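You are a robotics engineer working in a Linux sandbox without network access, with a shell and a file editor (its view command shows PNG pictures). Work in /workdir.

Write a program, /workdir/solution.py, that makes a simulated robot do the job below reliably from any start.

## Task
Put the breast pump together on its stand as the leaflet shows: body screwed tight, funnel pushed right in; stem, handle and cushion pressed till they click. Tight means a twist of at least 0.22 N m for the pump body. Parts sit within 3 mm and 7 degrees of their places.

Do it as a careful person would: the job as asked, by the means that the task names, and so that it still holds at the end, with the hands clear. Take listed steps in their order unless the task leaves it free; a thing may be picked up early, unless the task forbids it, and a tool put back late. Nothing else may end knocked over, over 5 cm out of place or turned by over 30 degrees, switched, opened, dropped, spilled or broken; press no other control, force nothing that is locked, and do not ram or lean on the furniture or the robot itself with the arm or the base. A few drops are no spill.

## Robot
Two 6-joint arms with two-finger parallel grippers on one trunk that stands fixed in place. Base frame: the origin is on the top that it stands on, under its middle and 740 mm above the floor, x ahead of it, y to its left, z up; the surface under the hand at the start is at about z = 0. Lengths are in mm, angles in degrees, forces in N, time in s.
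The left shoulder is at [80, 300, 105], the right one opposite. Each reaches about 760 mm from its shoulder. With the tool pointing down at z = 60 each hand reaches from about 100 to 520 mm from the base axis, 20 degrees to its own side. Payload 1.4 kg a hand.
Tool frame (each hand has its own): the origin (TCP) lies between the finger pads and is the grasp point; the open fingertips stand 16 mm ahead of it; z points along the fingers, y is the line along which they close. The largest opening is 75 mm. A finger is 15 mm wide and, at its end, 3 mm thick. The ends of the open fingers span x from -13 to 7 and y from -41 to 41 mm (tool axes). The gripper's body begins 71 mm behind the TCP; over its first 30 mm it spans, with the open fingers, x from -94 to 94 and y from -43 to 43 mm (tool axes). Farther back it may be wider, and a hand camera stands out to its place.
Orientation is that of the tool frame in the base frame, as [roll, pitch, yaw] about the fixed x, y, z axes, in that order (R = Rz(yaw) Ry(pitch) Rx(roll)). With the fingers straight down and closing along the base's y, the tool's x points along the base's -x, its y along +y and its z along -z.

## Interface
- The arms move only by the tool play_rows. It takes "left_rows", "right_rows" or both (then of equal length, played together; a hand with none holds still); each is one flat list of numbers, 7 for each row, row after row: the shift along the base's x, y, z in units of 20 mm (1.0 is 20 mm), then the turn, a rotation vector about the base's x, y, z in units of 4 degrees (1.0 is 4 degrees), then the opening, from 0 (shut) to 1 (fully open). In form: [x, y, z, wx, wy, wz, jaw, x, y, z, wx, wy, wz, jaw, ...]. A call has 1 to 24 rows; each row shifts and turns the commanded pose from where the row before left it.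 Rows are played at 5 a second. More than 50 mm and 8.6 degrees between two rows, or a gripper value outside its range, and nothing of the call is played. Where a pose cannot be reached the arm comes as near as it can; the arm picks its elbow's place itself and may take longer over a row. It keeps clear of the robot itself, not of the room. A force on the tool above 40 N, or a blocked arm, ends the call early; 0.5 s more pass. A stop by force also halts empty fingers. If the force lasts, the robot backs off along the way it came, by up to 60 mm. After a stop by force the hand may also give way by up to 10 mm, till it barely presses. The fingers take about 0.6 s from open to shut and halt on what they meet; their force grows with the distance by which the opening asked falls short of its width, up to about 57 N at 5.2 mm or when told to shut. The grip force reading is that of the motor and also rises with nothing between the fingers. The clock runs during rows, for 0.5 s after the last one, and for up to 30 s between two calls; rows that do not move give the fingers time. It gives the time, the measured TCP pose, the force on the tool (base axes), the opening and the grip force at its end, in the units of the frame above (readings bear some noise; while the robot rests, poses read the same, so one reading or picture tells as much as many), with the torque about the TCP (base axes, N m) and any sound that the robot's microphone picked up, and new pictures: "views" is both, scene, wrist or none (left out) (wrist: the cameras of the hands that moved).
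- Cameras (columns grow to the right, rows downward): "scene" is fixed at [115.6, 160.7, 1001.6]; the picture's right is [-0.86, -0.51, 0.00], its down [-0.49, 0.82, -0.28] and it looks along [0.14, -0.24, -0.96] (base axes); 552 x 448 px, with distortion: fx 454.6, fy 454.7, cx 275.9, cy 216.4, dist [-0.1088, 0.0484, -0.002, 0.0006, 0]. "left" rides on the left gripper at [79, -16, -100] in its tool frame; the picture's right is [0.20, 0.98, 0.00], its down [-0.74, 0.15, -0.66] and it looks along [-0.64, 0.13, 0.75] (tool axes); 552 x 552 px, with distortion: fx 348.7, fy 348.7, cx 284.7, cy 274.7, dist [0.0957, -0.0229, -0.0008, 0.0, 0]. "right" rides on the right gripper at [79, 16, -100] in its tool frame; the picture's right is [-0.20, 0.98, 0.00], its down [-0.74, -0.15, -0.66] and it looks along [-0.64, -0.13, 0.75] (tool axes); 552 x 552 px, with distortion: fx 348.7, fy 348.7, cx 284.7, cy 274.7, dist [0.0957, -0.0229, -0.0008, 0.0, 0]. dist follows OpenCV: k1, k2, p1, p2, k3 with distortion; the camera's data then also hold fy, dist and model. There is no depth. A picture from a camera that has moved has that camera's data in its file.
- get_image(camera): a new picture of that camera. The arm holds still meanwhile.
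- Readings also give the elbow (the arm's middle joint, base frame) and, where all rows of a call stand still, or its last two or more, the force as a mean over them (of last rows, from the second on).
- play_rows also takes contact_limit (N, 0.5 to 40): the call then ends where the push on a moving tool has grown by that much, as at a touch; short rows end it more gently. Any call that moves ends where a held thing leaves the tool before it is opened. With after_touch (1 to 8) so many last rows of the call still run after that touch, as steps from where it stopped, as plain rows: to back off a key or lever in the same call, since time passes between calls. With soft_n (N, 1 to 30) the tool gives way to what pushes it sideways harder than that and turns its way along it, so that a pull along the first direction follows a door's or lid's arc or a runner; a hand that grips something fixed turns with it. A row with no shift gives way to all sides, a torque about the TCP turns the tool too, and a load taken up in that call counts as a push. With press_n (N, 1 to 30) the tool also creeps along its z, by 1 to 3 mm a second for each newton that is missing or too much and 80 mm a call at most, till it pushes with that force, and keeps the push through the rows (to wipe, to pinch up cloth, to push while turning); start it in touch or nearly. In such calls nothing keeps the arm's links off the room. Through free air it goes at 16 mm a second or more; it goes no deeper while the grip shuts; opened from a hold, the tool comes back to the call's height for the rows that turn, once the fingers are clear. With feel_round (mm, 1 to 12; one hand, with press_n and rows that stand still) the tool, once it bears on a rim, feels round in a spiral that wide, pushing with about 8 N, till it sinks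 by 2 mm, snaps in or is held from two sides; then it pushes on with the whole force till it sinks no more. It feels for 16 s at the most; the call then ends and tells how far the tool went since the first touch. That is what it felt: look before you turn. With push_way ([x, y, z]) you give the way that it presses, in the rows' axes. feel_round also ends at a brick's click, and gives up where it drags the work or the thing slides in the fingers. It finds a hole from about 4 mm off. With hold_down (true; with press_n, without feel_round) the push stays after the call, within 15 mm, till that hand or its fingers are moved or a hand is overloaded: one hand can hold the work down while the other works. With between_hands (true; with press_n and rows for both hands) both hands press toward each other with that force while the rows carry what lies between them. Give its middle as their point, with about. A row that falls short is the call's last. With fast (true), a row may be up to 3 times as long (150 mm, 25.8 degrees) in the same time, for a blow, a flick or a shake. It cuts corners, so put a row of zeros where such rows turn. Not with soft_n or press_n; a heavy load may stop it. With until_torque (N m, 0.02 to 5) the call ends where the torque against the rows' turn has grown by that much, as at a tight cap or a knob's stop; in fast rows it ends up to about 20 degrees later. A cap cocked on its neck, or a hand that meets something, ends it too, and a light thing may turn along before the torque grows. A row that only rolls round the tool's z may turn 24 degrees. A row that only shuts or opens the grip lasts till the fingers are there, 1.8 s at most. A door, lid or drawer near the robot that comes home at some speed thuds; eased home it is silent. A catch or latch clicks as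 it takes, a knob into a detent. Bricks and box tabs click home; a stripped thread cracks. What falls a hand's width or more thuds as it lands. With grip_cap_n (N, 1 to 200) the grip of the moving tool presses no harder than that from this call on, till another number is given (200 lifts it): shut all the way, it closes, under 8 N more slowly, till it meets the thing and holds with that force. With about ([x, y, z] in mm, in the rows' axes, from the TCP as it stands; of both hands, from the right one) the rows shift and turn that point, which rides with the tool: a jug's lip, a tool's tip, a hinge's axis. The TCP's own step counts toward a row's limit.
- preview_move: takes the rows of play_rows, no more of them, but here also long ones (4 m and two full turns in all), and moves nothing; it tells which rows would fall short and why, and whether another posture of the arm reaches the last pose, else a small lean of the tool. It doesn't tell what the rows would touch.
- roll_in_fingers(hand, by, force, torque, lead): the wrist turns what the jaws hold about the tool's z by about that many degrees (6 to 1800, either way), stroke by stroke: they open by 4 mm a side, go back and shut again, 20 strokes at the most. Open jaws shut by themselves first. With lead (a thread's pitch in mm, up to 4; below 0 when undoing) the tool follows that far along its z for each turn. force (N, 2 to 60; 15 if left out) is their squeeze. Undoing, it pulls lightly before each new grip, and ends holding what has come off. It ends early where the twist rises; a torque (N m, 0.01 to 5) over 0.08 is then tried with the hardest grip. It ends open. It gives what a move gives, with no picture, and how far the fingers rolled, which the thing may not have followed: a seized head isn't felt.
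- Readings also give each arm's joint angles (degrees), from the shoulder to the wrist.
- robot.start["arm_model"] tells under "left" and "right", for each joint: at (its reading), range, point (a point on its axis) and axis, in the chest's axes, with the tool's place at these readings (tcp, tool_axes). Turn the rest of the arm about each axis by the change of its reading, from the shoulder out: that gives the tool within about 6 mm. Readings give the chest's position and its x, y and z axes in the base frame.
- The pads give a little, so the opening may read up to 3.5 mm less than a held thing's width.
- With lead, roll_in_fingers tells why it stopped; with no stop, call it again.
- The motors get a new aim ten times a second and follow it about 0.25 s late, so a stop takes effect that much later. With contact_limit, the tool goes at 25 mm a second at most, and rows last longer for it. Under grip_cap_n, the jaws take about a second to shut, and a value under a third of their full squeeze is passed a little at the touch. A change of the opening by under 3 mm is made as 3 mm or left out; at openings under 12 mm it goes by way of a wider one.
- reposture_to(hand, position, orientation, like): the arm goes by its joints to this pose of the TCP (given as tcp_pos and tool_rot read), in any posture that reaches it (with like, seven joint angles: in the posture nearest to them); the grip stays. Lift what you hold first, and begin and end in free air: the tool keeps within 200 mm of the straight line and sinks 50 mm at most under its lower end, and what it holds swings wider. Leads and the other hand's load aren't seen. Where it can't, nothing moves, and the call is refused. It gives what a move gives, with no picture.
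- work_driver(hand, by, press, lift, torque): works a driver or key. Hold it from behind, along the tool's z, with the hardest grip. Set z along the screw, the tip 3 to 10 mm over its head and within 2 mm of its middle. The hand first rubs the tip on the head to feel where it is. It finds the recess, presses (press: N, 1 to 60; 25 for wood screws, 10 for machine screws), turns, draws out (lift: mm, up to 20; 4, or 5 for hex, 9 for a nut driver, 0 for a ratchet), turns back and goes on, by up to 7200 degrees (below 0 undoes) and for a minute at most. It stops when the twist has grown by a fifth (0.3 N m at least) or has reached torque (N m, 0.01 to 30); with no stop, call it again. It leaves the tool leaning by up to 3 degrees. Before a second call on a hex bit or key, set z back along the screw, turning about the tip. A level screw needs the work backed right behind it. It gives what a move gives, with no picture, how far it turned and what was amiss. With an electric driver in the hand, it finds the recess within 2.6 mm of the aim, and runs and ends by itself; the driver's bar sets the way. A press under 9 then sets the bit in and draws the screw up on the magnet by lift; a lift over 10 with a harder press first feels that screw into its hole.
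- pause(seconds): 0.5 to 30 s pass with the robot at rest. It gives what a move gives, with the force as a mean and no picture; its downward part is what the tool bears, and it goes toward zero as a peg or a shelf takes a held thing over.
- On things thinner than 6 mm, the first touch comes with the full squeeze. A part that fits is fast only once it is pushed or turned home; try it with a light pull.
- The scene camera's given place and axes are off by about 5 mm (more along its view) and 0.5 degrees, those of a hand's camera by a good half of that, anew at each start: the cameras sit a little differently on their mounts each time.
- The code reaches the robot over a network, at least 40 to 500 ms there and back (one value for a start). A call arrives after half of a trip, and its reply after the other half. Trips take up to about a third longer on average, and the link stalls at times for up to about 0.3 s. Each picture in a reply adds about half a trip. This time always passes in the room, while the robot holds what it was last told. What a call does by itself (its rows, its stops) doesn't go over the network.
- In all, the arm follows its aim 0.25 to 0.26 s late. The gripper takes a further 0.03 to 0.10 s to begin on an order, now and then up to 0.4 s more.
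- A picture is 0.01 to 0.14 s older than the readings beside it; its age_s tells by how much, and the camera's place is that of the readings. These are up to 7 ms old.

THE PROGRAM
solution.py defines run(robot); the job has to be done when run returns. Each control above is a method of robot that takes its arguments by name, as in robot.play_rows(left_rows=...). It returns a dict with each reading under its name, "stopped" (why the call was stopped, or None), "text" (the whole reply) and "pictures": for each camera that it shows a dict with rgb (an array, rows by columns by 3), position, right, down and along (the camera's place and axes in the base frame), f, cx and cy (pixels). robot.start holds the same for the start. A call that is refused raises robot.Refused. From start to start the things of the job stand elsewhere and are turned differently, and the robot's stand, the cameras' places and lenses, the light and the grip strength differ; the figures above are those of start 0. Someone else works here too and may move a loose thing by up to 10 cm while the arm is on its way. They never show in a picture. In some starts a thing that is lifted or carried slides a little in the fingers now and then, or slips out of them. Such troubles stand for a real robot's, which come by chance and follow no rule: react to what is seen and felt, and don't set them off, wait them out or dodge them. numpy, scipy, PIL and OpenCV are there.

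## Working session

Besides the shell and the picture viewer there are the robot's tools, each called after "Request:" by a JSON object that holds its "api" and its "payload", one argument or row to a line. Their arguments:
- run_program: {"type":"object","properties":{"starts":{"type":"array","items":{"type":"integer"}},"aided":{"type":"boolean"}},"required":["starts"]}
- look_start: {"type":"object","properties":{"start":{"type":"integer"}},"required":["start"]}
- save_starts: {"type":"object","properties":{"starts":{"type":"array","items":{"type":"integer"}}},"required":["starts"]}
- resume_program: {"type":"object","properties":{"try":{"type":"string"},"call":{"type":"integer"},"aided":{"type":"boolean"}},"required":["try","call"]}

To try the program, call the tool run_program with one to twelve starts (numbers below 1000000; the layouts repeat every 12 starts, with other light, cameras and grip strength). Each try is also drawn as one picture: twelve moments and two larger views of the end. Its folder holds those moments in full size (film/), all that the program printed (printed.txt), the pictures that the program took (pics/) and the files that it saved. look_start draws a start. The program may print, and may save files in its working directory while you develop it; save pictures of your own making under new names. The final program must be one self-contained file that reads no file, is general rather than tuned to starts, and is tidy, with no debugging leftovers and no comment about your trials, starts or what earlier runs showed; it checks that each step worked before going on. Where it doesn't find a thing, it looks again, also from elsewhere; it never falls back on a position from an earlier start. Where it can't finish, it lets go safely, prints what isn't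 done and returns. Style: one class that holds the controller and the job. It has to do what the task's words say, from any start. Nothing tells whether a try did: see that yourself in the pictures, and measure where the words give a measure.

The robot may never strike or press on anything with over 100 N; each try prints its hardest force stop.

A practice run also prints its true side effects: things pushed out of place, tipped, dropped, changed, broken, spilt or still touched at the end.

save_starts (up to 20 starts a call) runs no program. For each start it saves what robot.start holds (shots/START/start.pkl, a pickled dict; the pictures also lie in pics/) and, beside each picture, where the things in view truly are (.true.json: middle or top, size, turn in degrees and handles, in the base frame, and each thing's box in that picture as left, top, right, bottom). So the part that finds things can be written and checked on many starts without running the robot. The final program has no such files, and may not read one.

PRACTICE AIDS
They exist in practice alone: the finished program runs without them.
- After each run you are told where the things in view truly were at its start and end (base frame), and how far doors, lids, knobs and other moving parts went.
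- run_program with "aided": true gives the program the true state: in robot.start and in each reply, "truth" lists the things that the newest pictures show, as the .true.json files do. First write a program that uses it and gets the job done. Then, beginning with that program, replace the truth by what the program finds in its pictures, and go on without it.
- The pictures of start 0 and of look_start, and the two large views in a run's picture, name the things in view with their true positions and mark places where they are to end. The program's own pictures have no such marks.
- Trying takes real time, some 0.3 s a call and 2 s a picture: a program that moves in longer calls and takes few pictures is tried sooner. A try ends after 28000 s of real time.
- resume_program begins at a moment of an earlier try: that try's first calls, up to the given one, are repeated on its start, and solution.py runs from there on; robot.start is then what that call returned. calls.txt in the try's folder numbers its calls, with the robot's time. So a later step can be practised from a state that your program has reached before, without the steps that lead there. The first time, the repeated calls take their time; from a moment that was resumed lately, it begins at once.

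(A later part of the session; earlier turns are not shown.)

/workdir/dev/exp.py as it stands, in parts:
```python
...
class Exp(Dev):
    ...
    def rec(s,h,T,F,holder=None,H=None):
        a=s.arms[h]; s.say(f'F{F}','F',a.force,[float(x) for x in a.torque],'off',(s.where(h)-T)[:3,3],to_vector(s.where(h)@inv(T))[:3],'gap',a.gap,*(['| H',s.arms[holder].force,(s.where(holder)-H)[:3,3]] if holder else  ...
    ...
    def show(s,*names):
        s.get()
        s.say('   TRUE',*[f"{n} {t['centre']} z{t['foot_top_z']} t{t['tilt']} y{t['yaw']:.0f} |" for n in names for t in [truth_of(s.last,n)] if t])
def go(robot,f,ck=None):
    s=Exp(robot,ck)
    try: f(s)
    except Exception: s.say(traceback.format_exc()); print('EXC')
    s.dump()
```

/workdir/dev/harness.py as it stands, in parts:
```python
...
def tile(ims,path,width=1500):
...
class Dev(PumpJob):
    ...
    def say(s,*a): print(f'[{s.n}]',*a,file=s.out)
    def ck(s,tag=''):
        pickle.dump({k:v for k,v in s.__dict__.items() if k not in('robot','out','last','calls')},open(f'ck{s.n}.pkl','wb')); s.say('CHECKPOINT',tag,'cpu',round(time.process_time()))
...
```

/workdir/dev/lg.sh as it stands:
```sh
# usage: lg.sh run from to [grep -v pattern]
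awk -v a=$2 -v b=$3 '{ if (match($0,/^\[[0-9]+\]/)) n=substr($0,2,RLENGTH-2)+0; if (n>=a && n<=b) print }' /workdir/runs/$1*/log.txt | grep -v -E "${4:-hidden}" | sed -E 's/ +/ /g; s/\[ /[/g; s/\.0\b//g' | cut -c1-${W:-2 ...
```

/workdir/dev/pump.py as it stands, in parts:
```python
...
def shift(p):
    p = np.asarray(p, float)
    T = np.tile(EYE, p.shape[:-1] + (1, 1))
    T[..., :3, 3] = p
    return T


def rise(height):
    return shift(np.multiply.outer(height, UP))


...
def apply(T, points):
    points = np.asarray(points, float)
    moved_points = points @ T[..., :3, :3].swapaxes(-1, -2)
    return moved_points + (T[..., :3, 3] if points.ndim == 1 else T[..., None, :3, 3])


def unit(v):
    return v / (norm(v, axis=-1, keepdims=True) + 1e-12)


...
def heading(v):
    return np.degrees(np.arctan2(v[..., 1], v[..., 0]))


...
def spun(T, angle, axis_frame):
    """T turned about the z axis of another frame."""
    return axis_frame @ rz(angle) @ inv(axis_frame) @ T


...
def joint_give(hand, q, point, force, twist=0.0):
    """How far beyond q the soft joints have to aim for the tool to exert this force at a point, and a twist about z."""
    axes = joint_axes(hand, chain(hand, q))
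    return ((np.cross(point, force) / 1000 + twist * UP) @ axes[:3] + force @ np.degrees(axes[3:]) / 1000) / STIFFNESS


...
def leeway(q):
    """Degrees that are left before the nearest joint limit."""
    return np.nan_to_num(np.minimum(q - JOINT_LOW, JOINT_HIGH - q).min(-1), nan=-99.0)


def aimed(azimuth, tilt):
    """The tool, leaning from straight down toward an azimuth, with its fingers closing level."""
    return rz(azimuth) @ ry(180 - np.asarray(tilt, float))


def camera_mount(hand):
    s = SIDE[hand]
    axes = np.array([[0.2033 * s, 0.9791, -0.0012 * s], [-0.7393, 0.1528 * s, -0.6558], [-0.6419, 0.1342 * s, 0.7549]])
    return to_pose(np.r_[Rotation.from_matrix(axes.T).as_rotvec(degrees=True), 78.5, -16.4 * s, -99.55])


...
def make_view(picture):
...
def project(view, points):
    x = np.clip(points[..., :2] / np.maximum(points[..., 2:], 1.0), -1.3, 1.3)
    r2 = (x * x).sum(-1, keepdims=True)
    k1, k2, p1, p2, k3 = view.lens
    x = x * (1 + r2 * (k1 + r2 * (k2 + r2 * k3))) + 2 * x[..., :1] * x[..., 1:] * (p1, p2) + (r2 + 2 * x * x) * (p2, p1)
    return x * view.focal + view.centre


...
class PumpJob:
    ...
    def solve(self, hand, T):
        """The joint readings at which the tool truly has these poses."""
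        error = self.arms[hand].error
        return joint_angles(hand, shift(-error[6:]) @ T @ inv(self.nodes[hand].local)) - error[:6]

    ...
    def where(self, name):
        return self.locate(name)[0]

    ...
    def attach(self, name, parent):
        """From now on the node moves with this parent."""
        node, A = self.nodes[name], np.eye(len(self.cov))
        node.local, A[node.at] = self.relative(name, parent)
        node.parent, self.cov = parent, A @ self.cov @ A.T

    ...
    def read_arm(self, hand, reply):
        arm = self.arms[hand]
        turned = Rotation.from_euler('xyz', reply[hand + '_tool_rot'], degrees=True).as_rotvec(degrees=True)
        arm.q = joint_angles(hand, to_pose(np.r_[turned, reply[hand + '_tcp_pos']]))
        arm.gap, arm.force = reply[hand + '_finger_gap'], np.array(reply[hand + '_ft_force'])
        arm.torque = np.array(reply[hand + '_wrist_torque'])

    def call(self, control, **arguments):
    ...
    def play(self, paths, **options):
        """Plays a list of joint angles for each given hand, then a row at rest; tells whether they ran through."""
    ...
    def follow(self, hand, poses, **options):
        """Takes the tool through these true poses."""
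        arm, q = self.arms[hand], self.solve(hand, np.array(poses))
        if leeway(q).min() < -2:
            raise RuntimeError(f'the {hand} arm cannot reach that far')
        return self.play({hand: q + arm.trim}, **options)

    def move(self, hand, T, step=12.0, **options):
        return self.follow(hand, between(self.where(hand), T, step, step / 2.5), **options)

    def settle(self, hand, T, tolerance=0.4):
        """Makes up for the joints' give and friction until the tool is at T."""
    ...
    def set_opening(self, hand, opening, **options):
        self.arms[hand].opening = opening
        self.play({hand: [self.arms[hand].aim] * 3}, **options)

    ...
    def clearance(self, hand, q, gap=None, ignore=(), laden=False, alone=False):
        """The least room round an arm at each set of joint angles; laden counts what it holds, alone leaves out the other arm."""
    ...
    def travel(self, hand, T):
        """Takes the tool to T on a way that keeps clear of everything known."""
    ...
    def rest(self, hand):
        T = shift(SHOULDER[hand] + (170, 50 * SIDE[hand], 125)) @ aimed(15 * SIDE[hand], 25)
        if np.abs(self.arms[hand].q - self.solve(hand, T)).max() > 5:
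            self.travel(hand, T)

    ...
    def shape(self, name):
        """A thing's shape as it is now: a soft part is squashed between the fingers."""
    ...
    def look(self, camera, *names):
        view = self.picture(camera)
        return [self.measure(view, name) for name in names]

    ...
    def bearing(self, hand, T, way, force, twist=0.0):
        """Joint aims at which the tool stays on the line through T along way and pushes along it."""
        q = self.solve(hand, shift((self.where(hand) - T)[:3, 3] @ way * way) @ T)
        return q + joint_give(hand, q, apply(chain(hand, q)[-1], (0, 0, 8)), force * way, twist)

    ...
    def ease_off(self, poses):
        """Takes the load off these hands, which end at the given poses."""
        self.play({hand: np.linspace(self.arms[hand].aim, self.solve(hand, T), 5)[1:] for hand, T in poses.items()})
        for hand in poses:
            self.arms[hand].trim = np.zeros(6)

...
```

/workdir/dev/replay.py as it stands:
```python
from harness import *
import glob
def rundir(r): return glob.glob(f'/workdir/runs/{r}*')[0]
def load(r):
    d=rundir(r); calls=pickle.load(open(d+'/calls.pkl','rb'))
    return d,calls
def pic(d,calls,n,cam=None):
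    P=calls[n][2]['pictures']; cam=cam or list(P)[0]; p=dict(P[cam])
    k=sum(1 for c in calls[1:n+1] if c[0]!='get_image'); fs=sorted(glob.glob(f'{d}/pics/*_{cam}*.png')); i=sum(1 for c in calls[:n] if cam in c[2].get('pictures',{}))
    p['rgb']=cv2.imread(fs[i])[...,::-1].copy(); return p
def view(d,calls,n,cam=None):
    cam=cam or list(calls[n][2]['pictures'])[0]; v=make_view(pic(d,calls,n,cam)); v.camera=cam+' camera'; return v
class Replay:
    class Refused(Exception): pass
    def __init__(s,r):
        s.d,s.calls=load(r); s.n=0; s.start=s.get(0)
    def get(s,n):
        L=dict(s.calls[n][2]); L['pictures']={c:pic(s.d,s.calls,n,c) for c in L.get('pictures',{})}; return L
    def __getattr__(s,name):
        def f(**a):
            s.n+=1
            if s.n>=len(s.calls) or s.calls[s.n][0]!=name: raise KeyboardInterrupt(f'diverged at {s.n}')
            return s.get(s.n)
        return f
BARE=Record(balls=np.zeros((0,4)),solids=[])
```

```bash
cd /workdir; cat > solution.py <<'E'
import sys; sys.path.insert(0,'/workdir/dev')
from exp import *
def f(s):
    h,o,name='right','left','funnel'
    H=s.where(o); T=s.where(h); way=-s.where(name)[:3,2]
    def shot():
        s.show('bottle','body',name)
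    s.ease_off({h:T,o:H}); shot()
    for d in (2,4,7,10,13):
        s.follow(h,[shift(-d*way)@T]); s.rec(h,T,-d,o,H); shot()
    s.look(o,'handle')
    s.ck()
def run(robot): go(robot,f,'/workdir/runs/022_start0/ck603.pkl')
E
W=220 sh dev/lg.sh 020 455 480 | grep -v " q0\." ; W=220 sh dev/lg.sh 021 506 524 | grep -v " q0\."
```

```text
[461] CHECKPOINT cpu 9
[462] z=11.5 rel [-0.4 -0.8 11.5] tilt 0.2 lag [-0.1 0.1 -0.1] [-1.1 -1.7 -0.8] F [2.4 2.3 2.4] T [0.01, 0.04, -0.02] gap 17.6 57.3
[463] z=8.5 rel [0. 0.3 9. ] tilt 0.1 lag [-0.1 0. -0. ] [-0.7 -0.7 -0.3] F [2.9 1.8 2.3] T [-0.03, 0.05, -0.01] gap 17.6 57
[464] z=5.5 rel [0.1 1. 5.1] tilt 0.1 lag [-0.1 0. -0. ] [-0.6 0.1 -1.3] F [1.6 1.7 2.1] T [-0.02, 0.02, 0.01] gap 17.6 57.3
[465] z=2.5 rel [0. 0.6 2.3] tilt 0.2 lag [-0.1 0.1 -0. ] [-0.7 -0.4 -1. ] F [2.5 2.1 2.1] T [-0.02, 0.02, 0.01] gap 17.6 57.3
[466] z=-0.5 rel [2.1 1.1 0.8] tilt 0.5 lag [0.3 -0.3 -0.1] [1.2 -0.1 0.4] F [2.8 2. 4.1] T [-0.01, 0.03, -0.01] gap 17.6 56.9
[467] TRUE bottle [408, -45, 53] z[5, 101] t1 y138 | body [403, -53, 136] z[89, 184] t1 y60 | stem [408, -43, 203] z[186, 219] t0 y-45 |
[468] F5 F [1. 0.2 7.9] [-0.04, 0.04, 0.01] off [-1. -0.8 -0.9] [0.1 -0.1 -0. ] gap 17.6
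[469] F10 F [0.2 -0.7 11.8] [0, 0.02, 0.04] off [-1.3 0.6 -2. ] [-0.2 -0. 0.1] gap 17.6
[470] F14 F [-0.9 -0.7 14.4] [0.04, 0.03, 0] off [-0.7 0.1 -2.9] [-0.3 0.1 0. ] gap 17.6
[471] F18 F [-3.3 -2.3 16.9] [0.07, -0.1, -0.02] off [0.2 0.4 -4. ] [-0.1 0.1 -0. ] gap 17.6
[472] ! play_rows None ['heard: snap']
[472] F22 F [-3.5 -2.5 19.5] [0.07, 0.03, -0.01] off [-2.3 -1.3 -6.9] [-0.6 0.9 -0. ] gap 17.6
[473] F25 F [-1.7 -1. 23.1] [0.04, 0.04, 0.03] off [-3.5 -1.2 -11.8] [-0.8 0.9 0.1] gap 17.6
[474] rel [-0.1 0.4 0.6] tilt 0.2 lag [0.2 -0.1 -0. ] [-0.1 0.3 0.6] F [-1.3 -1.6 -2.4] T [-0.01, -0.02, 0.02] gap 17.6 57
[480] TRUE stand [407, -45, 12] z[0, 24] t0 y-100 | bottle [408, -45, 53] z[5, 101] t0 y138 | body [403, -54, 136] z[89, 183] t0 y60 | diaphragm [407, -45, 182] z[167, 196] t0 y-1 | stem [407, -45, 201] z[185, 218] t0 y-
[480] CHECKPOINT cpu 9
[506] CHECKPOINT cpu 3
[507] z=12 rel [0.5 0.3 11.6] tilt 0.3 lag [-0.2 0.2 -0. ] [-1. -0.8 -1.2] F [2. 1.1 0.6] T [-0.05, 0.01, -0.03] gap 49.3 56.8
[508] z=8 rel [0.2 -0.4 7.2] tilt 0.2 lag [-0.3 0.2 -0.1] [-0.6 -1.4 -1.6] F [3.2 3. 2.3] T [-0.05, 0.04, 0.01] gap 49.3 56.5
[509] z=4 rel [0.6 -0. 3.9] tilt 0.3 lag [-0.2 0.1 -0. ] [-0.7 -1. -0.9] F [3. 2.5 1.6] T [-0.02, -0.02, -0.02] gap 49.3 56.8
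[510] z=0 rel [-0.7 0.3 0.9] tilt 0.3 lag [-0.2 0.1 -0.1] [-1.7 -1.9 0.1] F [4.5 2.1 5.6] T [-0.12, 0.08, -0.03] gap 49.3 57.3
[511] TRUE bottle [407, -45, 53] z[5, 101] t0 y137 | body [402, -54, 136] z[88, 183] t0 y59 | handle [419, -25, 146] z[94, 198] t0 y60 |
[512] F5 F [2.1 1.9 4.5] [-0.07, -0.02, 0.01] off [-0.6 0.1 -1. ] [-0.2 0.1 0.1] gap 49.3
[513] F10 F [-2.6 -1.5 4.9] [-0.01, -0.04, 0.03] off [-1.2 -0.5 -2.3] [-0.3 0.1 0. ] gap 49.3
[514] F14 F [1. 1.2 14.3] [-0.18, 0.12, 0.03] off [-1.3 -0.9 -3.5] [-0.2 -0. -0. ] gap 49.3
[515] F18 F [0.5 -0.7 18. ] [-0.14, 0.09, -0.01] off [-1.2 -1.5 -4.7] [-0.2 0.1 -0.2] gap 49.3
[516] ! play_rows None ['heard: snap']
[516] F22 F [-2.2 -1. 18.9] [-0.05, 0.14, -0.04] off [-2.1 -1.4 -6.4] [-0.3 0.5 -0.1] gap 49.3
[517] TRUE stand [407, -45, 12] z[0, 24] t0 y-100 | bottle [407, -45, 53] z[5, 101] t0 y137 | body [402, -53, 136] z[89, 183] t0 y59 | handle [418, -26, 145] z[93, 197] t0 y60 |
[518] rel [0.3 0.8 0. ] tilt 0.5 lag [0.4 -0.3 -0. ] [-0.6 0.6 -0. ] F [-0.8 -0.9 -1.5] T [0.11, -0.03, -0.02] gap 49.3 57.3
[524] TRUE stand [407, -45, 12] z[0, 24] t0 y-100 | bottle [408, -45, 53] z[5, 101] t0 y137 | body [402, -54, 136] z[89, 183] t0 y59 | handle [419, -26, 145] z[93, 197] t0 y60 |
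[524] CHECKPOINT cpu 4
[524] funnel right 0.8656947441592252 0.00011459665254114654
```

Request:
{"api": "resume_program", "payload": {
  "try": "022_start0",
  "call": 603,
  "aided": true
}}

```text
start 0: the program ran to its end; ended at 779 s after 13 calls; force stops 1, the hardest at 40 N; side effects: pump handle is still touched; pump funnel is still touched; picture: runs/023_start0/film.png
truly, at the start (base frame, mm): pump stand middle [407.0, -47.0, 12.0], turned -99.0 degrees; milk collecting bottle middle [405.0, 180.0, 52.0], turned -90.0 degrees; duckbill valve middle [316.0, 194.0, 23.0], turned -164.0 degrees; pump diaphragm middle [294.0, -163.0, 15.0], turned -10.0 degrees; pump funnel middle [354.0, -282.0, 39.0], turned -91.0 degrees; pump body middle [395.0, 285.0, 51.0], turned -90.0 degrees; pull stem middle [276.0, -338.0, 21.0], turned -91.0 degrees; pump handle middle [415.0, -355.0, 56.0], turned -91.0 degrees; funnel cushion middle [339.0, -384.0, 19.0], turned -91.0 degrees; blue drying tray middle [348.0, -334.0, 53.0], turned -91.0 degrees; grey drying tray middle [350.0, 240.0, 16.0], turned -90.0 degrees; folded blue t-shirt middle [594.0, 344.0, 30.0], turned 91.0 degrees; folded grey t-shirt middle [598.0, 351.0, 10.0], turned 89.0 degrees; yellow whale t-shirt middle [604.0, -447.0, 33.0], its own corners (two of the hem, then the upper outer ends) [[692.0, -412.0, 13.0], [610.0, -407.0, 2.0], [527.0, -379.0, 4.0], [639.0, -539.0, 1.0]], the middle of its top edge [523.0, -485.0, 6.0], 21% lying open; breast pump leaflet middle [621.0, 5.0, 133.0], turned -87.0 degrees
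truly, at the end (base frame, mm): pump stand middle [408.0, -44.0, 12.0], turned -100.0 degrees; milk collecting bottle middle [409.0, -44.0, 53.0], turned 136.0 degrees; pump funnel middle [383.0, -91.0, 168.0], turned -42.0 degrees; pump body middle [405.0, -53.0, 136.0], turned 58.0 degrees; pull stem middle [412.0, -44.0, 202.0], turned -46.0 degrees; pump handle middle [423.0, -25.0, 145.0], turned 58.0 degrees; funnel cushion middle [339.0, -384.0, 19.0], turned -91.0 degrees; breast pump leaflet middle [621.0, 5.0, 133.0], turned -87.0 degrees; blue drying tray middle [348.0, -334.0, 53.0], turned -91.0 degrees; grey drying tray middle [350.0, 240.0, 16.0], turned -90.0 degrees; yellow whale t-shirt middle [604.0, -447.0, 33.0], its own corners (two of the hem, then the upper outer ends) [[692.0, -412.0, 13.0], [610.0, -407.0, 2.0], [527.0, -379.0, 4.0], [639.0, -539.0, 1.0]], the middle of its top edge [523.0, -485.0, 6.0], 21% lying open
```

```bash
cd /workdir; W=200 sh dev/lg.sh 023 571 700 '  !'
```

```text
[605] TRUE bottle [410, -44, 53] z[4, 102] t2 y136 | body [406, -52, 135] z[87, 184] t2 y59 | funnel [386, -86, 165] z[114, 216] t54 y-42 |
[606] F-2 F [-0.8 -3.4 6.9] [0, 0.06, -0.06] off [0.2 -0.6 -0. ] [0.1 -0.1 -0. ] gap 59 | H [-2.5 3.4 -0.2] [-0. 0.1 -0.2]
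[607] TRUE bottle [409, -44, 53] z[4, 102] t2 y136 | body [406, -52, 135] z[87, 184] t2 y59 | funnel [385, -86, 165] z[114, 216] t54 y-42 |
[608] F-4 F [0.4 -0.9 3. ] [0, -0.04, -0.06] off [0.3 -1.1 0.2] [0.1 -0.2 -0. ] gap 59 | H [-2.8 3.3 -0.4] [-0. 0. -0.1]
[609] TRUE bottle [409, -44, 53] z[4, 102] t2 y136 | body [406, -52, 135] z[87, 184] t2 y59 | funnel [385, -87, 165] z[114, 216] t54 y-42 |
[610] F-7 F [-1.9 0.6 -1.8] [0.03, -0.12, -0.09] off [0.9 -2.8 1. ] [0.1 -0.3 -0.1] gap 59 | H [-0.9 2. 2.6] [-0.1 -0.2 0.2]
[611] TRUE bottle [409, -44, 53] z[4, 102] t1 y136 | body [406, -52, 136] z[88, 184] t1 y58 | funnel [385, -87, 165] z[114, 217] t54 y-42 |
[612] F-10 F [3. 1. 1.9] [0, -0.08, -0.04] off [-0.1 -4.4 2.2] [0.1 -0.4 -0.2] gap 59 | H [-1. 1.9 2.7] [-0.3 -0.6 1. ]
[613] TRUE bottle [409, -44, 53] z[5, 102] t1 y136 | body [406, -53, 136] z[88, 184] t1 y58 | funnel [384, -88, 167] z[115, 218] t54 y-42 |
[614] F-13 F [2. 0.7 -0.6] [0.07, -0.09, -0.03] off [-1.7 -6.5 4.1] [-0.1 -0.4 -0.2] gap 59 | H [-0.9 1.1 2.5] [-0.5 -0.8 1. ]
[615] TRUE bottle [409, -44, 53] z[5, 102] t1 y136 | body [405, -53, 136] z[88, 184] t1 y58 | funnel [383, -91, 168] z[117, 219] t54 y-42 |
[616] left handle q0.43 s0.67 sur7 [0. -0.5 1.3 0.8 0.7 0.1] e[-0.6 1.9 -0.5] t1
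[616] CHECKPOINT cpu 1
```

```bash
cd /workdir; python3 - <<'E'
import pickle
c=pickle.load(open('runs/022_start0/calls.pkl','rb'))
for k in (20,22):
    print(c[k][0],{a:[round(x,2) for x in b] if isinstance(b,list) else b for a,b in c[k][1].items()}); print(c[k][2]['text'])
E
```

```text
play_rows {'right_rows': [0.05, 0.07, -0.05, 0.01, -0.02, 0.02, 0.0, 0.0, 0.0, 0.0, 0.0, 0.0, 0.0, 0.0, 0.0, 0.0, 0.0, 0.0, 0.0, 0.0, 0.0], 'left_rows': [-0.05, -0.06, -0.03, -0.04, 0.04, -0.06, 0.0, 0.0, 0.0, 0.0, 0.0, 0.0, 0.0, 0.0, 0.0, 0.0, 0.0, 0.0, 0.0, 0.0, 0.0]}
time: 764.0
left_tcp_pos: [409.2, -34.0, 197.2]
left_tool_rot: [-169.8, 59.1, 89.3]
left_ft_force: [2.3, 13.0, 11.8]
left_mean force: [3.4, 12.12, 12.2]
left_wrist_torque: [0.54, -0.01, 0.03]
left_finger_gap: 49.0
left_finger_force: 57.4
left_joint angles: [29.6, 31.5, 0.0, 59.6, 62.2, 34.4, -52.6]
left_elbow: [196.9, 222.0, 329.9]
right_tcp_pos: [367.7, -109.8, 185.5]
right_tool_rot: [146.2, 46.8, -164.4]
right_ft_force: [-10.3, -17.6, 17.7]
right_mean force: [-12.06, -19.49, 16.05]
right_wrist_torque: [-0.13, 0.05, -0.05]
right_finger_gap: 59.0
right_finger_force: 56.6
right_joint angles: [17.2, -10.9, 0.0, 115.1, 28.2, 57.4, 1.3]
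right_elbow: [30.9, -309.1, 364.2]
left joints allow a turn about the tool's z of: [60.0, -180.0]
right joints allow a turn about the tool's z of: [120.0, -120.0]
chest position: [-0.1, 0.0, 105.1]
chest axes: [[1.0, 0.0, 0.0005], [0.0, 1.0, 0.0], [-0.0005, 0.0, 1.0]]
play_rows {'right_rows': [-0.09, -0.13, 0.08, -0.03, 0.06, -0.05, 0.0, -0.09, -0.13, 0.08, -0.03, 0.06, -0.05, 0.0, -0.1, -0.13, 0.08, -0.03, 0.06, -0.05, 0.0, -0.1, -0.12, 0.08, -0.03, 0.06, -0.05, 0.0, 0.0, 0.0, 0.0, 0.0, 0.0, 0.0, 0.0], 'left_rows': [0.13, 0.17, 0.08, 0.1, -0.12, 0.16, 0.0, 0.13, 0.18, 0.08, 0.1, -0.12, 0.16, 0.0, 0.13, 0.18, 0.08, 0.1, -0.12, 0.16, 0.0, 0.13, 0.18, 0.08, 0.11, -0.12, 0.16, 0.0, 0.0, 0.0, 0.0, 0.0, 0.0, 0.0, 0.0]}
time: 765.0
left_tcp_pos: [411.2, -31.9, 198.4]
left_tool_rot: [-170.2, 59.0, 89.4]
left_ft_force: [0.8, 3.6, 3.5]
left_wrist_torque: [-0.25, 0.13, 0.0]
left_finger_gap: 49.0
left_finger_force: 56.7
left_joint angles: [29.4, 31.4, 0.0, 59.5, 62.2, 34.7, -52.5]
left_elbow: [197.0, 222.9, 329.9]
right_tcp_pos: [367.4, -111.2, 189.4]
right_tool_rot: [146.1, 47.2, -164.7]
right_ft_force: [-6.2, -8.0, 8.4]
right_wrist_torque: [-0.04, 0.05, -0.12]
right_finger_gap: 59.0
right_finger_force: 57.1
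right_joint angles: [17.0, -11.4, 0.0, 114.9, 28.5, 57.3, 1.4]
right_elbow: [29.0, -309.1, 364.0]
left joints allow a turn about the tool's z of: [60.0, -180.0]
right joints allow a turn about the tool's z of: [120.0, -120.0]
chest position: [-0.1, 0.0, 105.1]
chest axes: [[1.0, 0.0, 0.0002], [0.0, 1.0, 0.0], [-0.0002, 0.0, 1.0]]
stops so far: 1, the hardest at 40 N
stopped in row 1 (right hand): the force on the tool passed its limit at 40 N (the readings are from after the stop); the commanded pose is now the measured one
```

```bash
cd /workdir; cat > solution.py <<'E'
import sys; sys.path.insert(0,'/workdir/dev')
from exp import *
def f(s):
    h,o,name='right','left','funnel'
    H=s.where(o); T=s.where(h); way=-s.where(name)[:3,2]
    def shot():
        s.show('bottle','body',name)
    s.heard=''
    for force in (8,16,22,26):
        q=s.solve(o,H)
        s.play({h:[s.bearing(h,T,way,force)]*2,o:[q+joint_give(o,q,H[:3,3],0.9*force*H[:3,2])]*2}); s.rec(h,T,force,o,H)
    shot()
    for k in range(2):
        L=s.call('play_rows',right_rows=[0,0,0,0,0,0,0]*20,press_n=30,push_way=way.tolist(),hold_down=True); s.say(L['text'].replace('\n',' | ')); s.rec(h,T,30,o,H); shot()
    s.ck()
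def run(robot): go(robot,f,'/workdir/runs/021_start0/ck571.pkl')
E
```

```text
(no output)
```

Request:
{"api": "resume_program", "payload": {
  "try": "021_start0",
  "call": 571,
  "aided": true
}}

```text
start 0: the program ran to its end; ended at 762 s after 9 calls; force stops 2, the hardest at 40 N; side effects: pump handle is still touched; pump funnel is still touched; picture: runs/024_start0/film.png
truly, at the start (base frame, mm): pump stand middle [407.0, -47.0, 12.0], turned -99.0 degrees; milk collecting bottle middle [405.0, 180.0, 52.0], turned -90.0 degrees; duckbill valve middle [316.0, 194.0, 23.0], turned -164.0 degrees; pump diaphragm middle [294.0, -163.0, 15.0], turned -10.0 degrees; pump funnel middle [354.0, -282.0, 39.0], turned -91.0 degrees; pump body middle [395.0, 285.0, 51.0], turned -90.0 degrees; pull stem middle [276.0, -338.0, 21.0], turned -91.0 degrees; pump handle middle [415.0, -355.0, 56.0], turned -91.0 degrees; funnel cushion middle [339.0, -384.0, 19.0], turned -91.0 degrees; blue drying tray middle [348.0, -334.0, 53.0], turned -91.0 degrees; grey drying tray middle [350.0, 240.0, 16.0], turned -90.0 degrees; folded blue t-shirt middle [594.0, 344.0, 30.0], turned 91.0 degrees; folded grey t-shirt middle [598.0, 351.0, 10.0], turned 89.0 degrees; yellow whale t-shirt middle [604.0, -447.0, 33.0], its own corners (two of the hem, then the upper outer ends) [[692.0, -412.0, 13.0], [610.0, -407.0, 2.0], [527.0, -379.0, 4.0], [639.0, -539.0, 1.0]], the middle of its top edge [523.0, -485.0, 6.0], 21% lying open; breast pump leaflet middle [621.0, 5.0, 133.0], turned -87.0 degrees
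truly, at the end (base frame, mm): pump stand middle [408.0, -44.0, 12.0], turned -100.0 degrees; milk collecting bottle middle [410.0, -42.0, 54.0], turned 136.0 degrees; pump funnel middle [388.0, -81.0, 167.0], turned -42.0 degrees; pump body middle [408.0, -47.0, 136.0], turned 59.0 degrees; pull stem middle [416.0, -36.0, 201.0], turned -45.0 degrees; pump handle middle [425.0, -19.0, 144.0], turned 59.0 degrees; funnel cushion middle [339.0, -384.0, 19.0], turned -91.0 degrees; breast pump leaflet middle [621.0, 5.0, 133.0], turned -87.0 degrees; blue drying tray middle [348.0, -334.0, 53.0], turned -91.0 degrees; grey drying tray middle [350.0, 240.0, 16.0], turned -90.0 degrees; yellow whale t-shirt middle [604.0, -447.0, 33.0], its own corners (two of the hem, then the upper outer ends) [[692.0, -412.0, 13.0], [610.0, -407.0, 2.0], [527.0, -379.0, 4.0], [639.0, -539.0, 1.0]], the middle of its top edge [523.0, -485.0, 6.0], 21% lying open; folded blue t-shirt middle [594.0, 344.0, 30.0], turned 91.0 degrees
```

```bash
cd /workdir; W=1300 sh dev/lg.sh 024 571 700 '  !' | sed -E 's/left_tcp_pos.*right_tcp_pos/../; s/right_joint angles.*chest axes//'
```

```text
[572] F8 F [-4.2 -5.1 1.6] [-0.01, -0.01, 0.02] off [0.1 0.3 -0.6] [-0.1 -0.2 -0. ] gap 59 | H [-3.1 4.1 1.2] [-1.8 -2.2 -1.5]
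[573] F16 F [-6.9 -10.2 4.6] [-0.08, -0.05, 0.01] off [-0.1 0.3 -1.2] [-0.2 -0.2 0. ] gap 59 | H [3.4 4.3 7.9] [-2.2 -3.2 -2.1]
[574] F22 F [-10. -12.4 10.3] [-0.1, -0.11, -0.1] off [0.7 0.5 -2. ] [-0.4 -0. -0.2] gap 59 | H [3.9 8. 11. ] [-2.7 -4.9 -2.3]
[575] F26 F [-7.5 -13.8 14.3] [-0.19, 0.01, -0.11] off [0.9 0.4 -3.3] [-0.5 0.2 -0.3] gap 59 | H [0. 10.1 8.1] [-2.7 -5.7 -2.6]
[576] TRUE bottle [409, -44, 53] z[4, 102] t2 y136 | body [406, -52, 135] z[87, 184] t2 y59 | funnel [385, -87, 165] z[114, 216] t54 y-42 |
[577] time: 756.6 | ..: [367.6, -110.3, 189.6] | right_tool_rot: [146.5, 47.3, -164.2] | right_ft_force: [-7.1, -7.3, 8.5] | right_mean force: [-12.08, -22.23, 18.74] | right_wrist_torque: [-0.06, 0.02, -0.1] | right_finger_gap: 59 | right_finger_force: 56.6 | : [[1, 0, 0.0002], [0, 1, 0], [-0.0002, 0, 1]] | stops so far: 1, the hardest at 40 N | stopped in row 17 (right hand): the force on the tool passed its limit at 40 N (the readings are from after the stop); the commanded pose is now the measured one
[577] F30 F [-7.1 -7.3 8.5] [-0.06, 0.02, -0.1] off [1.3 1.4 -1.1] [-0.4 -0. -0.5] gap 59 | H [0.7 3.1 3.7] [-0.8 -3.1 -1. ]
[578] TRUE bottle [409, -43, 53] z[4, 102] t2 y136 | body [407, -51, 136] z[87, 184] t2 y59 | funnel [386, -85, 166] z[114, 217] t53 y-42 |
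[579] time: 761.3 | ..: [370.7, -105.7, 192] | right_tool_rot: [146.2, 47.9, -164.9] | right_ft_force: [-7.8, -9.3, 8.6] | right_mean force: [-10.64, -20.42, 19.39] | right_wrist_torque: [-0.13, 0.03, -0.09] | right_finger_gap: 58.9 | right_finger_force: 57.2 | : [[1, 0, 0.0002], [0, 1, 0], [-0.0002, 0, 1]] | stops so far: 2, the hardest at 40 N | stopped in row 20 (right hand): the force on the tool passed its limit at 40 N (the readings are from after the stop); the commanded pose is now the measured one
[579] F30 F [-7.8 -9.3 8.6] [-0.13, 0.03, -0.09] off [4.4 6. 1.2] [-0.1 -0.5 -1. ] gap 58.9 | H [2.1 3.1 3.1] [1.9 2.1 -0.7]
[580] TRUE bottle [410, -42, 54] z[4, 103] t3 y136 | body [408, -47, 136] z[87, 186] t3 y59 | funnel [388, -81, 167] z[116, 219] t52 y-42 |
[580] CHECKPOINT cpu 1
```

```bash
cd /workdir; cat > solution.py <<'E'
import sys; sys.path.insert(0,'/workdir/dev')
from exp import *
def f(s):
    h,o,name='right','left','funnel'
    for k in (h,o): s.arms[k].aim=s.arms[k].q; s.arms[k].trim=np.zeros(6)
    H=s.where(o); T=s.where(h); way=-s.where(name)[:3,2]
    s.set_opening(o,75); s.move(o,rise(30)@s.where(o)); s.show('bottle','body',name)
    s.follow(h,[shift(-6*way)@T]); s.show('bottle','body',name)
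    s.attach(name,'body'); s.arms[h].held=None; s.nodes[name].local=PARTS[name].seat.copy()
    s.set_opening(h,75); s.move(h,shift(-30*way)@s.where(h)); s.rest(h); s.show('bottle','body',name)
    mouth=apply(s.where('body')@PORT,(0,0,52))
    B=s.where('body')
    best=[]
    for hand in SIDE:
      for side in (1,-1):
        for el in (0,10,20,30,40):
          for far in (150,170,200):
            eye=mouth+far*(np.cos(np.radians(el))*side*B[:3,1]+np.sin(np.radians(el))*(B@PORT)[:3,0])
            for sw in range(-40,41,10):
              for tilt in range(10,91,10):
                T=aimed(heading(mouth-eye)+sw,tilt); T=shift(eye-apply(T,camera_mount(hand)[:3,3]))@T
                p=apply(inv(T@camera_mount(hand)),mouth)
                if p[2]<0 or abs(p[0]/p[2])>.5 or not -.6<p[1]/p[2]<-.2: continue
                q=s.solve(hand,T)
                if leeway(q)>4 and s.clearance(hand,q[None])[0]>12: best.append((far+el,hand,T))
    best.sort(key=lambda b:b[0]); c,hand,T=best[0]; s.say(c,hand)
    s.rest(OTHER[hand]); s.travel(hand,T); s.look(hand,'body','funnel','handle')
    s.ck()
def run(robot): go(robot,f,'/workdir/runs/024_start0/ck580.pkl')
E
```

```text
(no output)
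```

Request:
{"api": "resume_program", "payload": {
  "try": "024_start0",
  "call": 580,
  "aided": true
}}

```text
start 0: the program ran to its end; ended at 779 s after 11 calls; force stops 2, the hardest at 40 N; side effects: none; picture: runs/025_start0/film.png
truly, at the start (base frame, mm): pump stand middle [407.0, -47.0, 12.0], turned -99.0 degrees; milk collecting bottle middle [405.0, 180.0, 52.0], turned -90.0 degrees; duckbill valve middle [316.0, 194.0, 23.0], turned -164.0 degrees; pump diaphragm middle [294.0, -163.0, 15.0], turned -10.0 degrees; pump funnel middle [354.0, -282.0, 39.0], turned -91.0 degrees; pump body middle [395.0, 285.0, 51.0], turned -90.0 degrees; pull stem middle [276.0, -338.0, 21.0], turned -91.0 degrees; pump handle middle [415.0, -355.0, 56.0], turned -91.0 degrees; funnel cushion middle [339.0, -384.0, 19.0], turned -91.0 degrees; blue drying tray middle [348.0, -334.0, 53.0], turned -91.0 degrees; grey drying tray middle [350.0, 240.0, 16.0], turned -90.0 degrees; folded blue t-shirt middle [594.0, 344.0, 30.0], turned 91.0 degrees; folded grey t-shirt middle [598.0, 351.0, 10.0], turned 89.0 degrees; yellow whale t-shirt middle [604.0, -447.0, 33.0], its own corners (two of the hem, then the upper outer ends) [[692.0, -412.0, 13.0], [610.0, -407.0, 2.0], [527.0, -379.0, 4.0], [639.0, -539.0, 1.0]], the middle of its top edge [523.0, -485.0, 6.0], 21% lying open; breast pump leaflet middle [621.0, 5.0, 133.0], turned -87.0 degrees
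truly, at the end (base frame, mm): pump stand middle [408.0, -44.0, 12.0], turned -100.0 degrees; milk collecting bottle middle [408.0, -44.0, 53.0], turned 137.0 degrees; pump funnel middle [383.0, -90.0, 164.0], turned -41.0 degrees; pump body middle [403.0, -53.0, 136.0], turned 61.0 degrees; pull stem middle [408.0, -44.0, 201.0], turned -43.0 degrees; pump handle middle [418.0, -25.0, 145.0], turned 61.0 degrees; funnel cushion middle [339.0, -384.0, 19.0], turned -91.0 degrees; blue drying tray middle [348.0, -334.0, 53.0], turned -91.0 degrees; breast pump leaflet middle [621.0, 5.0, 133.0], turned -87.0 degrees; grey drying tray middle [350.0, 240.0, 16.0], turned -90.0 degrees; yellow whale t-shirt middle [604.0, -447.0, 33.0], its own corners (two of the hem, then the upper outer ends) [[692.0, -412.0, 13.0], [610.0, -407.0, 2.0], [527.0, -379.0, 4.0], [639.0, -539.0, 1.0]], the middle of its top edge [523.0, -485.0, 6.0], 21% lying open
```

```bash
cd /workdir; W=230 sh dev/lg.sh 025 571 700 '  !'; ls runs/025*/pics
```

```text
[583] TRUE bottle [411, -41, 54] z[4, 104] t5 y136 | body [410, -45, 137] z[86, 188] t5 y59 | funnel [391, -79, 169] z[118, 220] t52 y-41 |
[585] TRUE bottle [410, -42, 54] z[4, 104] t4 y136 | body [407, -46, 137] z[88, 187] t4 y60 | funnel [387, -81, 168] z[117, 220] t52 y-41 |
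[589] TRUE bottle [408, -44, 53] z[5, 101] t0 y137 | body [403, -53, 136] z[89, 183] t0 y61 | funnel [383, -90, 164] z[113, 216] t57 y-41 |
[589] 150 left
[591] left body q0.70 s0.34 sur6 [-0.6 0.5 -0.2 0.7 -1.4 0.9] e[1.2 -1. 0.8] t0
[591] left funnel q0.70 s0.71 sur10 [0.7 -1.5 0.3 0.7 1.8 0.6] e[1.8 2. 1.5] t57
[591] left handle hidden
[591] CHECKPOINT cpu 4
644_scene.json
644_scene.png
647_scene.json
647_scene.png
649_scene.json
649_scene.png
653_scene.json
653_scene.png
655_left.json
655_left.png
```

```bash
cd /workdir; python3 - <<'E'
import cv2,glob,sys,numpy as np
sys.path.insert(0,'dev')
from harness import tile
im=cv2.imread('runs/025_start0/pics/655_left.png')[::-1,::-1,::-1]
def c(x0,y0,x1,y1,S=700,g=2):
    a=((im[y0:y1,x0:x1]/255.)**g*255).astype(np.uint8)
    z=S/max(a.shape[:2]); return cv2.resize(a,None,fx=z,fy=z,interpolation=cv2.INTER_CUBIC)
tile([c(0,0,552,552,g=1),c(130,280,400,550)],'pics/m.png')
E
```

```text
(no output)
```

View /workdir/pics/m.png

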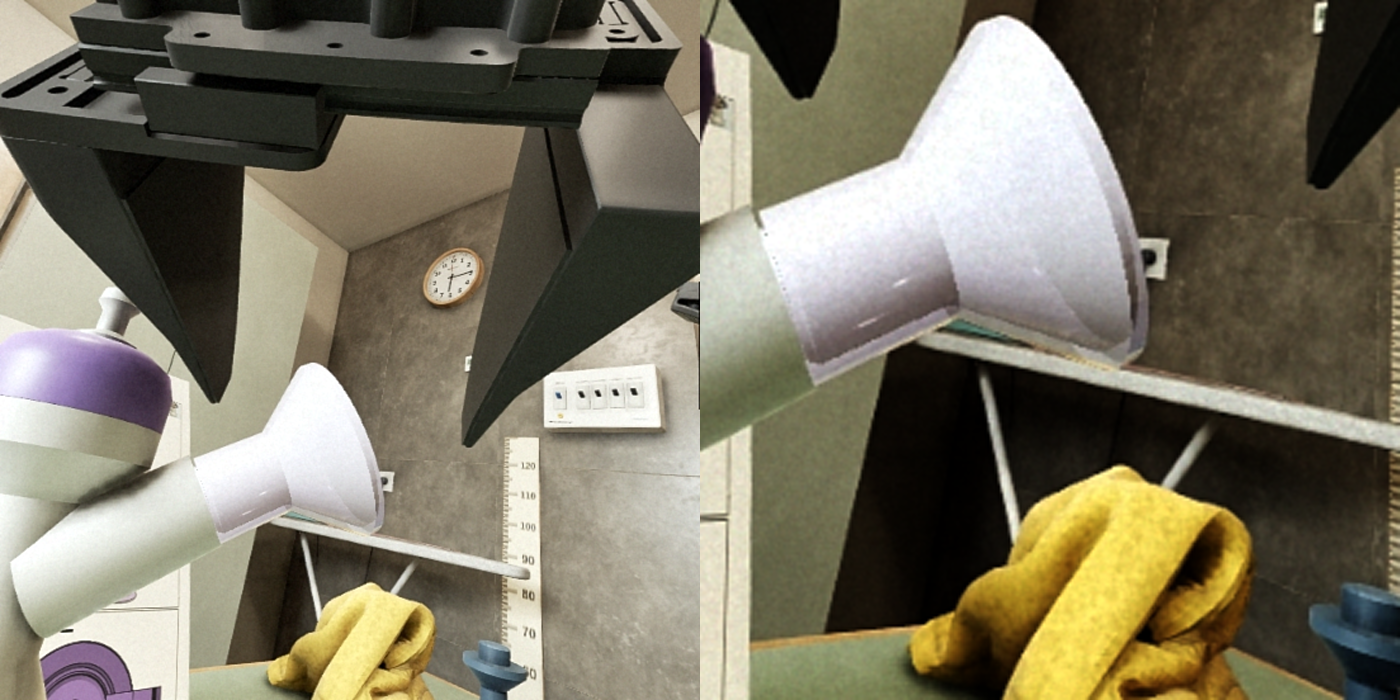

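```bash
cd /workdir; python3 - <<'E'
import cv2,glob,sys,numpy as np
sys.path.insert(0,'dev')
from harness import tile
im=cv2.imread('runs/025_start0/pics/655_left.png')[::-1,::-1,::-1]
def c(x0,y0,x1,y1,S=720,g=2):
    a=((im[y0:y1,x0:x1]/255.)**g*255).astype(np.uint8)
    z=S/max(a.shape[:2]); return cv2.resize(a,None,fx=z,fy=z,interpolation=cv2.INTER_CUBIC)
tile([c(132,345,180,393),c(148,392,196,440)],'pics/m.png')
E
```

```text
(no output)
```

View /workdir/pics/m.png

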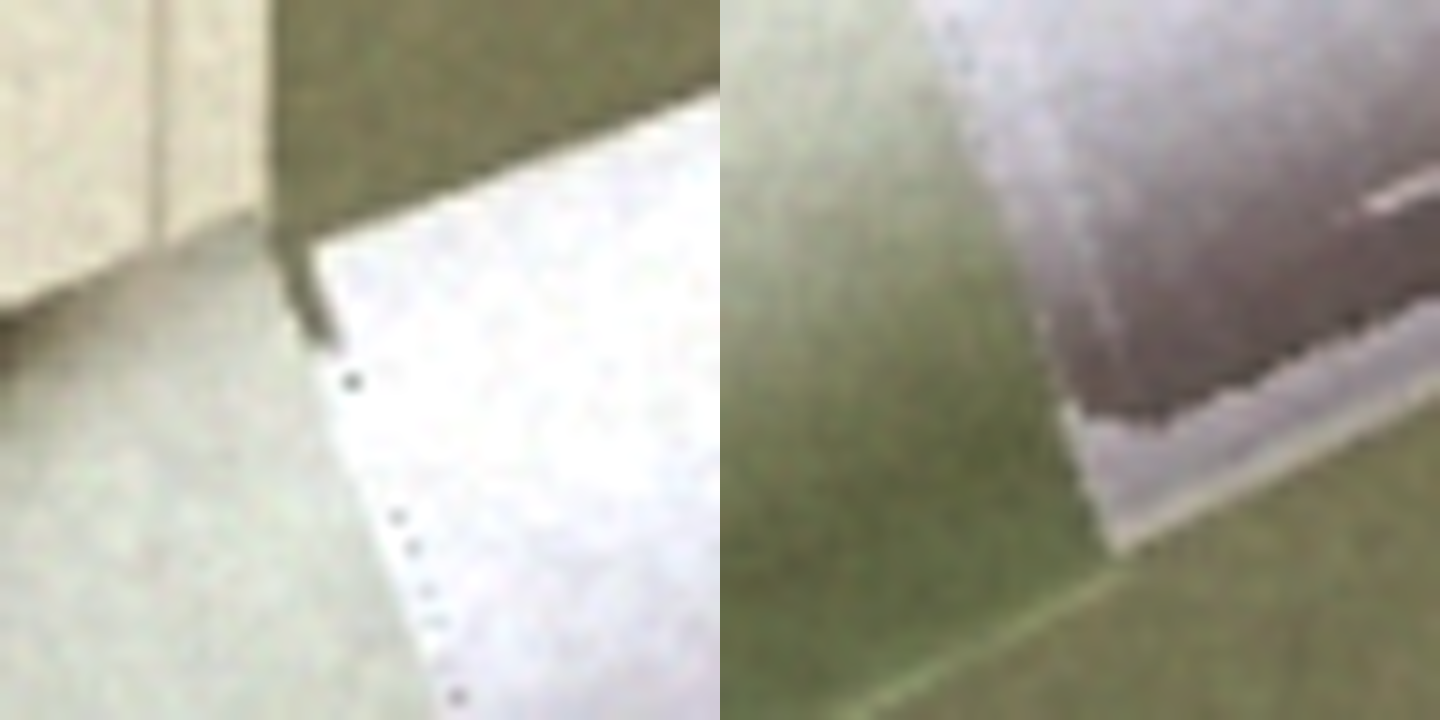

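```bash
cd /workdir; cat > solution.py <<'E'
import sys; sys.path.insert(0,'/workdir/dev')
from exp import *
def f(s):
    h,o,name='right','left','funnel'
    H=s.where(o); T=s.where(h); F=s.where(name); way=-F[:3,2]
    def shot(): s.show('body',name)
    s.move(h,shift(-12*way)@T)
    s.follow(h,spun(shift(-12*way)@T,np.linspace(0,107,20),F)); T=spun(T,107,F); s.settle(h,shift(-12*way)@T); shot()
    for d in (8,5,3,1,0):
        s.follow(h,[shift(-d*way)@T]); s.rec(h,T,-d,o,H); shot()
    for force in (5,12,18,23,26):
        q=s.solve(o,H)
        s.play({h:[s.bearing(h,T,way,force)]*4,o:[q+joint_give(o,q,H[:3,3],0.8*force*H[:3,2])]*4}); s.rec(h,T,force,o,H)
    shot()
    s.ease_off({h:T,o:H}); shot(); s.ck()
    for d in (3,6,9):
        s.follow(h,[shift(-d*way)@T]); s.rec(h,T,-d,o,H); shot()
def run(robot): go(robot,f,'/workdir/runs/021_start0/ck571.pkl')
E
```

```text
(no output)
```

Request:
{"api": "resume_program", "payload": {
  "try": "021_start0",
  "call": 571,
  "aided": true
}}

```text
start 0: the program ran to its end; ended at 778 s after 31 calls; force stops 0; side effects: pump handle is still touched; pump funnel is still touched; picture: runs/026_start0/film.png
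truly, at the start (base frame, mm): pump stand middle [407.0, -47.0, 12.0], turned -99.0 degrees; milk collecting bottle middle [405.0, 180.0, 52.0], turned -90.0 degrees; duckbill valve middle [316.0, 194.0, 23.0], turned -164.0 degrees; pump diaphragm middle [294.0, -163.0, 15.0], turned -10.0 degrees; pump funnel middle [354.0, -282.0, 39.0], turned -91.0 degrees; pump body middle [395.0, 285.0, 51.0], turned -90.0 degrees; pull stem middle [276.0, -338.0, 21.0], turned -91.0 degrees; pump handle middle [415.0, -355.0, 56.0], turned -91.0 degrees; funnel cushion middle [339.0, -384.0, 19.0], turned -91.0 degrees; blue drying tray middle [348.0, -334.0, 53.0], turned -91.0 degrees; grey drying tray middle [350.0, 240.0, 16.0], turned -90.0 degrees; folded blue t-shirt middle [594.0, 344.0, 30.0], turned 91.0 degrees; folded grey t-shirt middle [598.0, 351.0, 10.0], turned 89.0 degrees; yellow whale t-shirt middle [604.0, -447.0, 33.0], its own corners (two of the hem, then the upper outer ends) [[692.0, -412.0, 13.0], [610.0, -407.0, 2.0], [527.0, -379.0, 4.0], [639.0, -539.0, 1.0]], the middle of its top edge [523.0, -485.0, 6.0], 21% lying open; breast pump leaflet middle [621.0, 5.0, 133.0], turned -87.0 degrees
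truly, at the end (base frame, mm): pump stand middle [407.0, -44.0, 12.0], turned -99.0 degrees; milk collecting bottle middle [409.0, -43.0, 54.0], turned 135.0 degrees; pump funnel middle [380.0, -92.0, 172.0], turned 57.0 degrees; pump body middle [405.0, -50.0, 137.0], turned 58.0 degrees; pull stem middle [411.0, -41.0, 202.0], turned -46.0 degrees; pump handle middle [422.0, -23.0, 145.0], turned 58.0 degrees; funnel cushion middle [339.0, -384.0, 19.0], turned -91.0 degrees; breast pump leaflet middle [621.0, 5.0, 133.0], turned -87.0 degrees; blue drying tray middle [348.0, -334.0, 53.0], turned -91.0 degrees; grey drying tray middle [350.0, 240.0, 16.0], turned -90.0 degrees; yellow whale t-shirt middle [604.0, -447.0, 33.0], its own corners (two of the hem, then the upper outer ends) [[692.0, -412.0, 13.0], [610.0, -407.0, 2.0], [527.0, -379.0, 4.0], [639.0, -539.0, 1.0]], the middle of its top edge [523.0, -485.0, 6.0], 21% lying open; folded blue t-shirt middle [594.0, 344.0, 30.0], turned 91.0 degrees
```

```bash
cd /workdir; W=200 sh dev/lg.sh 026 571 700
```

```text
[578] TRUE body [405, -50, 137] z[88, 185] t2 y58 | funnel [379, -93, 174] z[128, 219] t55 y57 |
[579] F-8 F [-0.6 -1.8 0.4] [0.03, -0.02, 0] off [-3.7 -6.1 5.3] [0.2 -0.3 0.1] gap 59 | H [1.8 -0.4 1.7] [-0.4 0.1 0.2]
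[580] TRUE body [405, -50, 137] z[88, 185] t2 y58 | funnel [381, -91, 172] z[126, 217] t55 y57 |
[581] F-5 F [-0.6 -0.1 2.2] [-0.02, 0.03, 0] off [-2.2 -3.6 3.4] [0.2 -0.2 0.2] gap 59 | H [1.5 -0.2 1.1] [-0.4 0.1 0.2]
[582] TRUE body [405, -50, 137] z[88, 185] t2 y58 | funnel [382, -89, 170] z[124, 216] t55 y57 |
[583] F-3 F [-0.3 -1.2 0.5] [0.02, 0, 0.04] off [-1.3 -1.8 2.3] [0.1 -0.2 0.1] gap 59 | H [1.2 -0.2 1.4] [-0.4 0.1 0.2]
[584] TRUE body [405, -50, 137] z[88, 185] t2 y58 | funnel [383, -87, 169] z[123, 214] t55 y57 |
[585] F-1 F [0.4 0. 2.3] [0, 0.01, 0.01] off [-1.2 -1. 1.4] [0. -0.3 0. ] gap 59 | H [1.7 -0.7 0.9] [-0.4 0.1 0.2]
[586] TRUE body [405, -50, 137] z[88, 185] t2 y58 | funnel [383, -86, 168] z[122, 213] t55 y57 |
[587] F0 F [0.8 -1. 2.2] [0.03, -0.03, 0.01] off [-0.8 -0.6 0.8] [0.1 -0.4 0.1] gap 59 | H [0.8 0.1 1.3] [-0.4 0.1 0.2]
[588] TRUE body [405, -50, 137] z[88, 185] t2 y58 | funnel [384, -86, 167] z[122, 213] t55 y57 |
[589] F5 F [1.8 0.4 1.6] [-0.02, 0.01, -0.06] off [-0.7 -0.3 0.5] [0.2 -0.3 0.1] gap 59 | H [-4.4 2.7 0.3] [-1.8 -1.8 -0.4]
[590] F12 F [0.7 -1.6 5. ] [-0.09, 0, -0.08] off [-0.9 0. -1. ] [0.2 -0.2 0.2] gap 59 | H [2.3 2.5 4.8] [-2.1 -2.9 -1.6]
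[591] F18 F [-6.5 -10.5 8.8] [-0.1, 0.09, 0.04] off [-0.6 0.6 -2.3] [0.2 -0.2 0.2] gap 59 | H [0.3 6.1 5.7] [-1.8 -3.9 -1.9]
[592] F23 F [-6. -8.6 9.7] [-0.19, -0.04, -0.09] off [-0.5 0.4 -4.7] [-0.2 0.5 0. ] gap 59 | H [-0.8 6.5 5.6] [-2.7 -5.1 -2. ]
[593] F26 F [-9.2 -16. 11.9] [-0.19, 0.14, 0.05] off [-0.5 1.1 -6. ] [-0.5 0.7 -0. ] gap 59 | H [2.5 7.6 9. ] [-2.7 -5.4 -2.2]
[594] TRUE body [406, -52, 135] z[87, 184] t2 y58 | funnel [384, -87, 165] z[119, 211] t54 y57 |
[596] TRUE body [405, -50, 137] z[88, 185] t2 y58 | funnel [384, -85, 167] z[121, 212] t55 y56 |
[596] CHECKPOINT cpu 1
[597] F-3 F [0.4 0.8 -1.7] [-0.02, -0.05, -0.07] off [0.1 -2.3 1.4] [0.1 0.1 -0.1] gap 59 | H [-2.6 0.2 0. ] [-0.4 -0.6 0.2]
[598] TRUE body [405, -50, 137] z[88, 185] t2 y58 | funnel [383, -86, 167] z[121, 213] t55 y57 |
[599] F-6 F [-0.3 1.4 -3. ] [0.01, -0.04, -0.07] off [-1.8 -5. 3.5] [0.2 -0. -0.1] gap 59 | H [-3. 0.2 -0.3] [-0.4 -0.6 0.2]
[600] TRUE body [405, -50, 137] z[88, 185] t2 y58 | funnel [381, -89, 169] z[123, 215] t55 y57 |
[601] F-9 F [1.9 0.5 2.1] [0, 0.04, 0.05] off [-3.8 -6.7 5.8] [0.2 -0.2 -0.1] gap 59 | H [-2.3 0.1 0.5] [-0.5 -0.6 0.2]
[602] TRUE body [405, -50, 137] z[88, 185] t2 y58 | funnel [380, -92, 172] z[126, 217] t55 y57 |
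```

```bash
cd /workdir; cat > dev/leaf.py <<'E'
from replay import *
d,calls=load('021'); ck=pickle.load(open(d+'/ck587.pkl','rb'))
class R: start={}
s=Dev.__new__(Dev); s.__dict__.update(ck)
out=[]
for n,f in ((582,'641_right'),(604,'663_right'),(540,'598_right')):
    # arm pose at that call
    k=max(i for i in range(len(calls)) if i<=n-480 and 'right_tcp_pos' in calls[i][2]); s.read_arm('right',calls[k][2])
    p=dict(calls[n-480][2]['pictures']['right']); p['rgb']=cv2.imread(f'{d}/pics/{f}.png')[...,::-1]; v=make_view(p)
    C=inv(s.where('right camera'))@s.where('leaflet')@rz(90)
    u,w=np.meshgrid(np.linspace(210,-210,1260),np.linspace(150,-10,480)); e=unit(np.array([152,0,260.]))
    P=np.array([-95,0,1])+w[...,None]*e+u[...,None]*np.array([0,1,0])
    px=project(v,apply(C,P.reshape(-1,3))).reshape(480,1260,2).astype(np.float32)
    out.append(cv2.remap(v.rgb,px,None,cv2.INTER_CUBIC))
tile(out[:2],'/workdir/pics/m.png')
E
cd dev && python3 leaf.py
```

```text
(no output)
```

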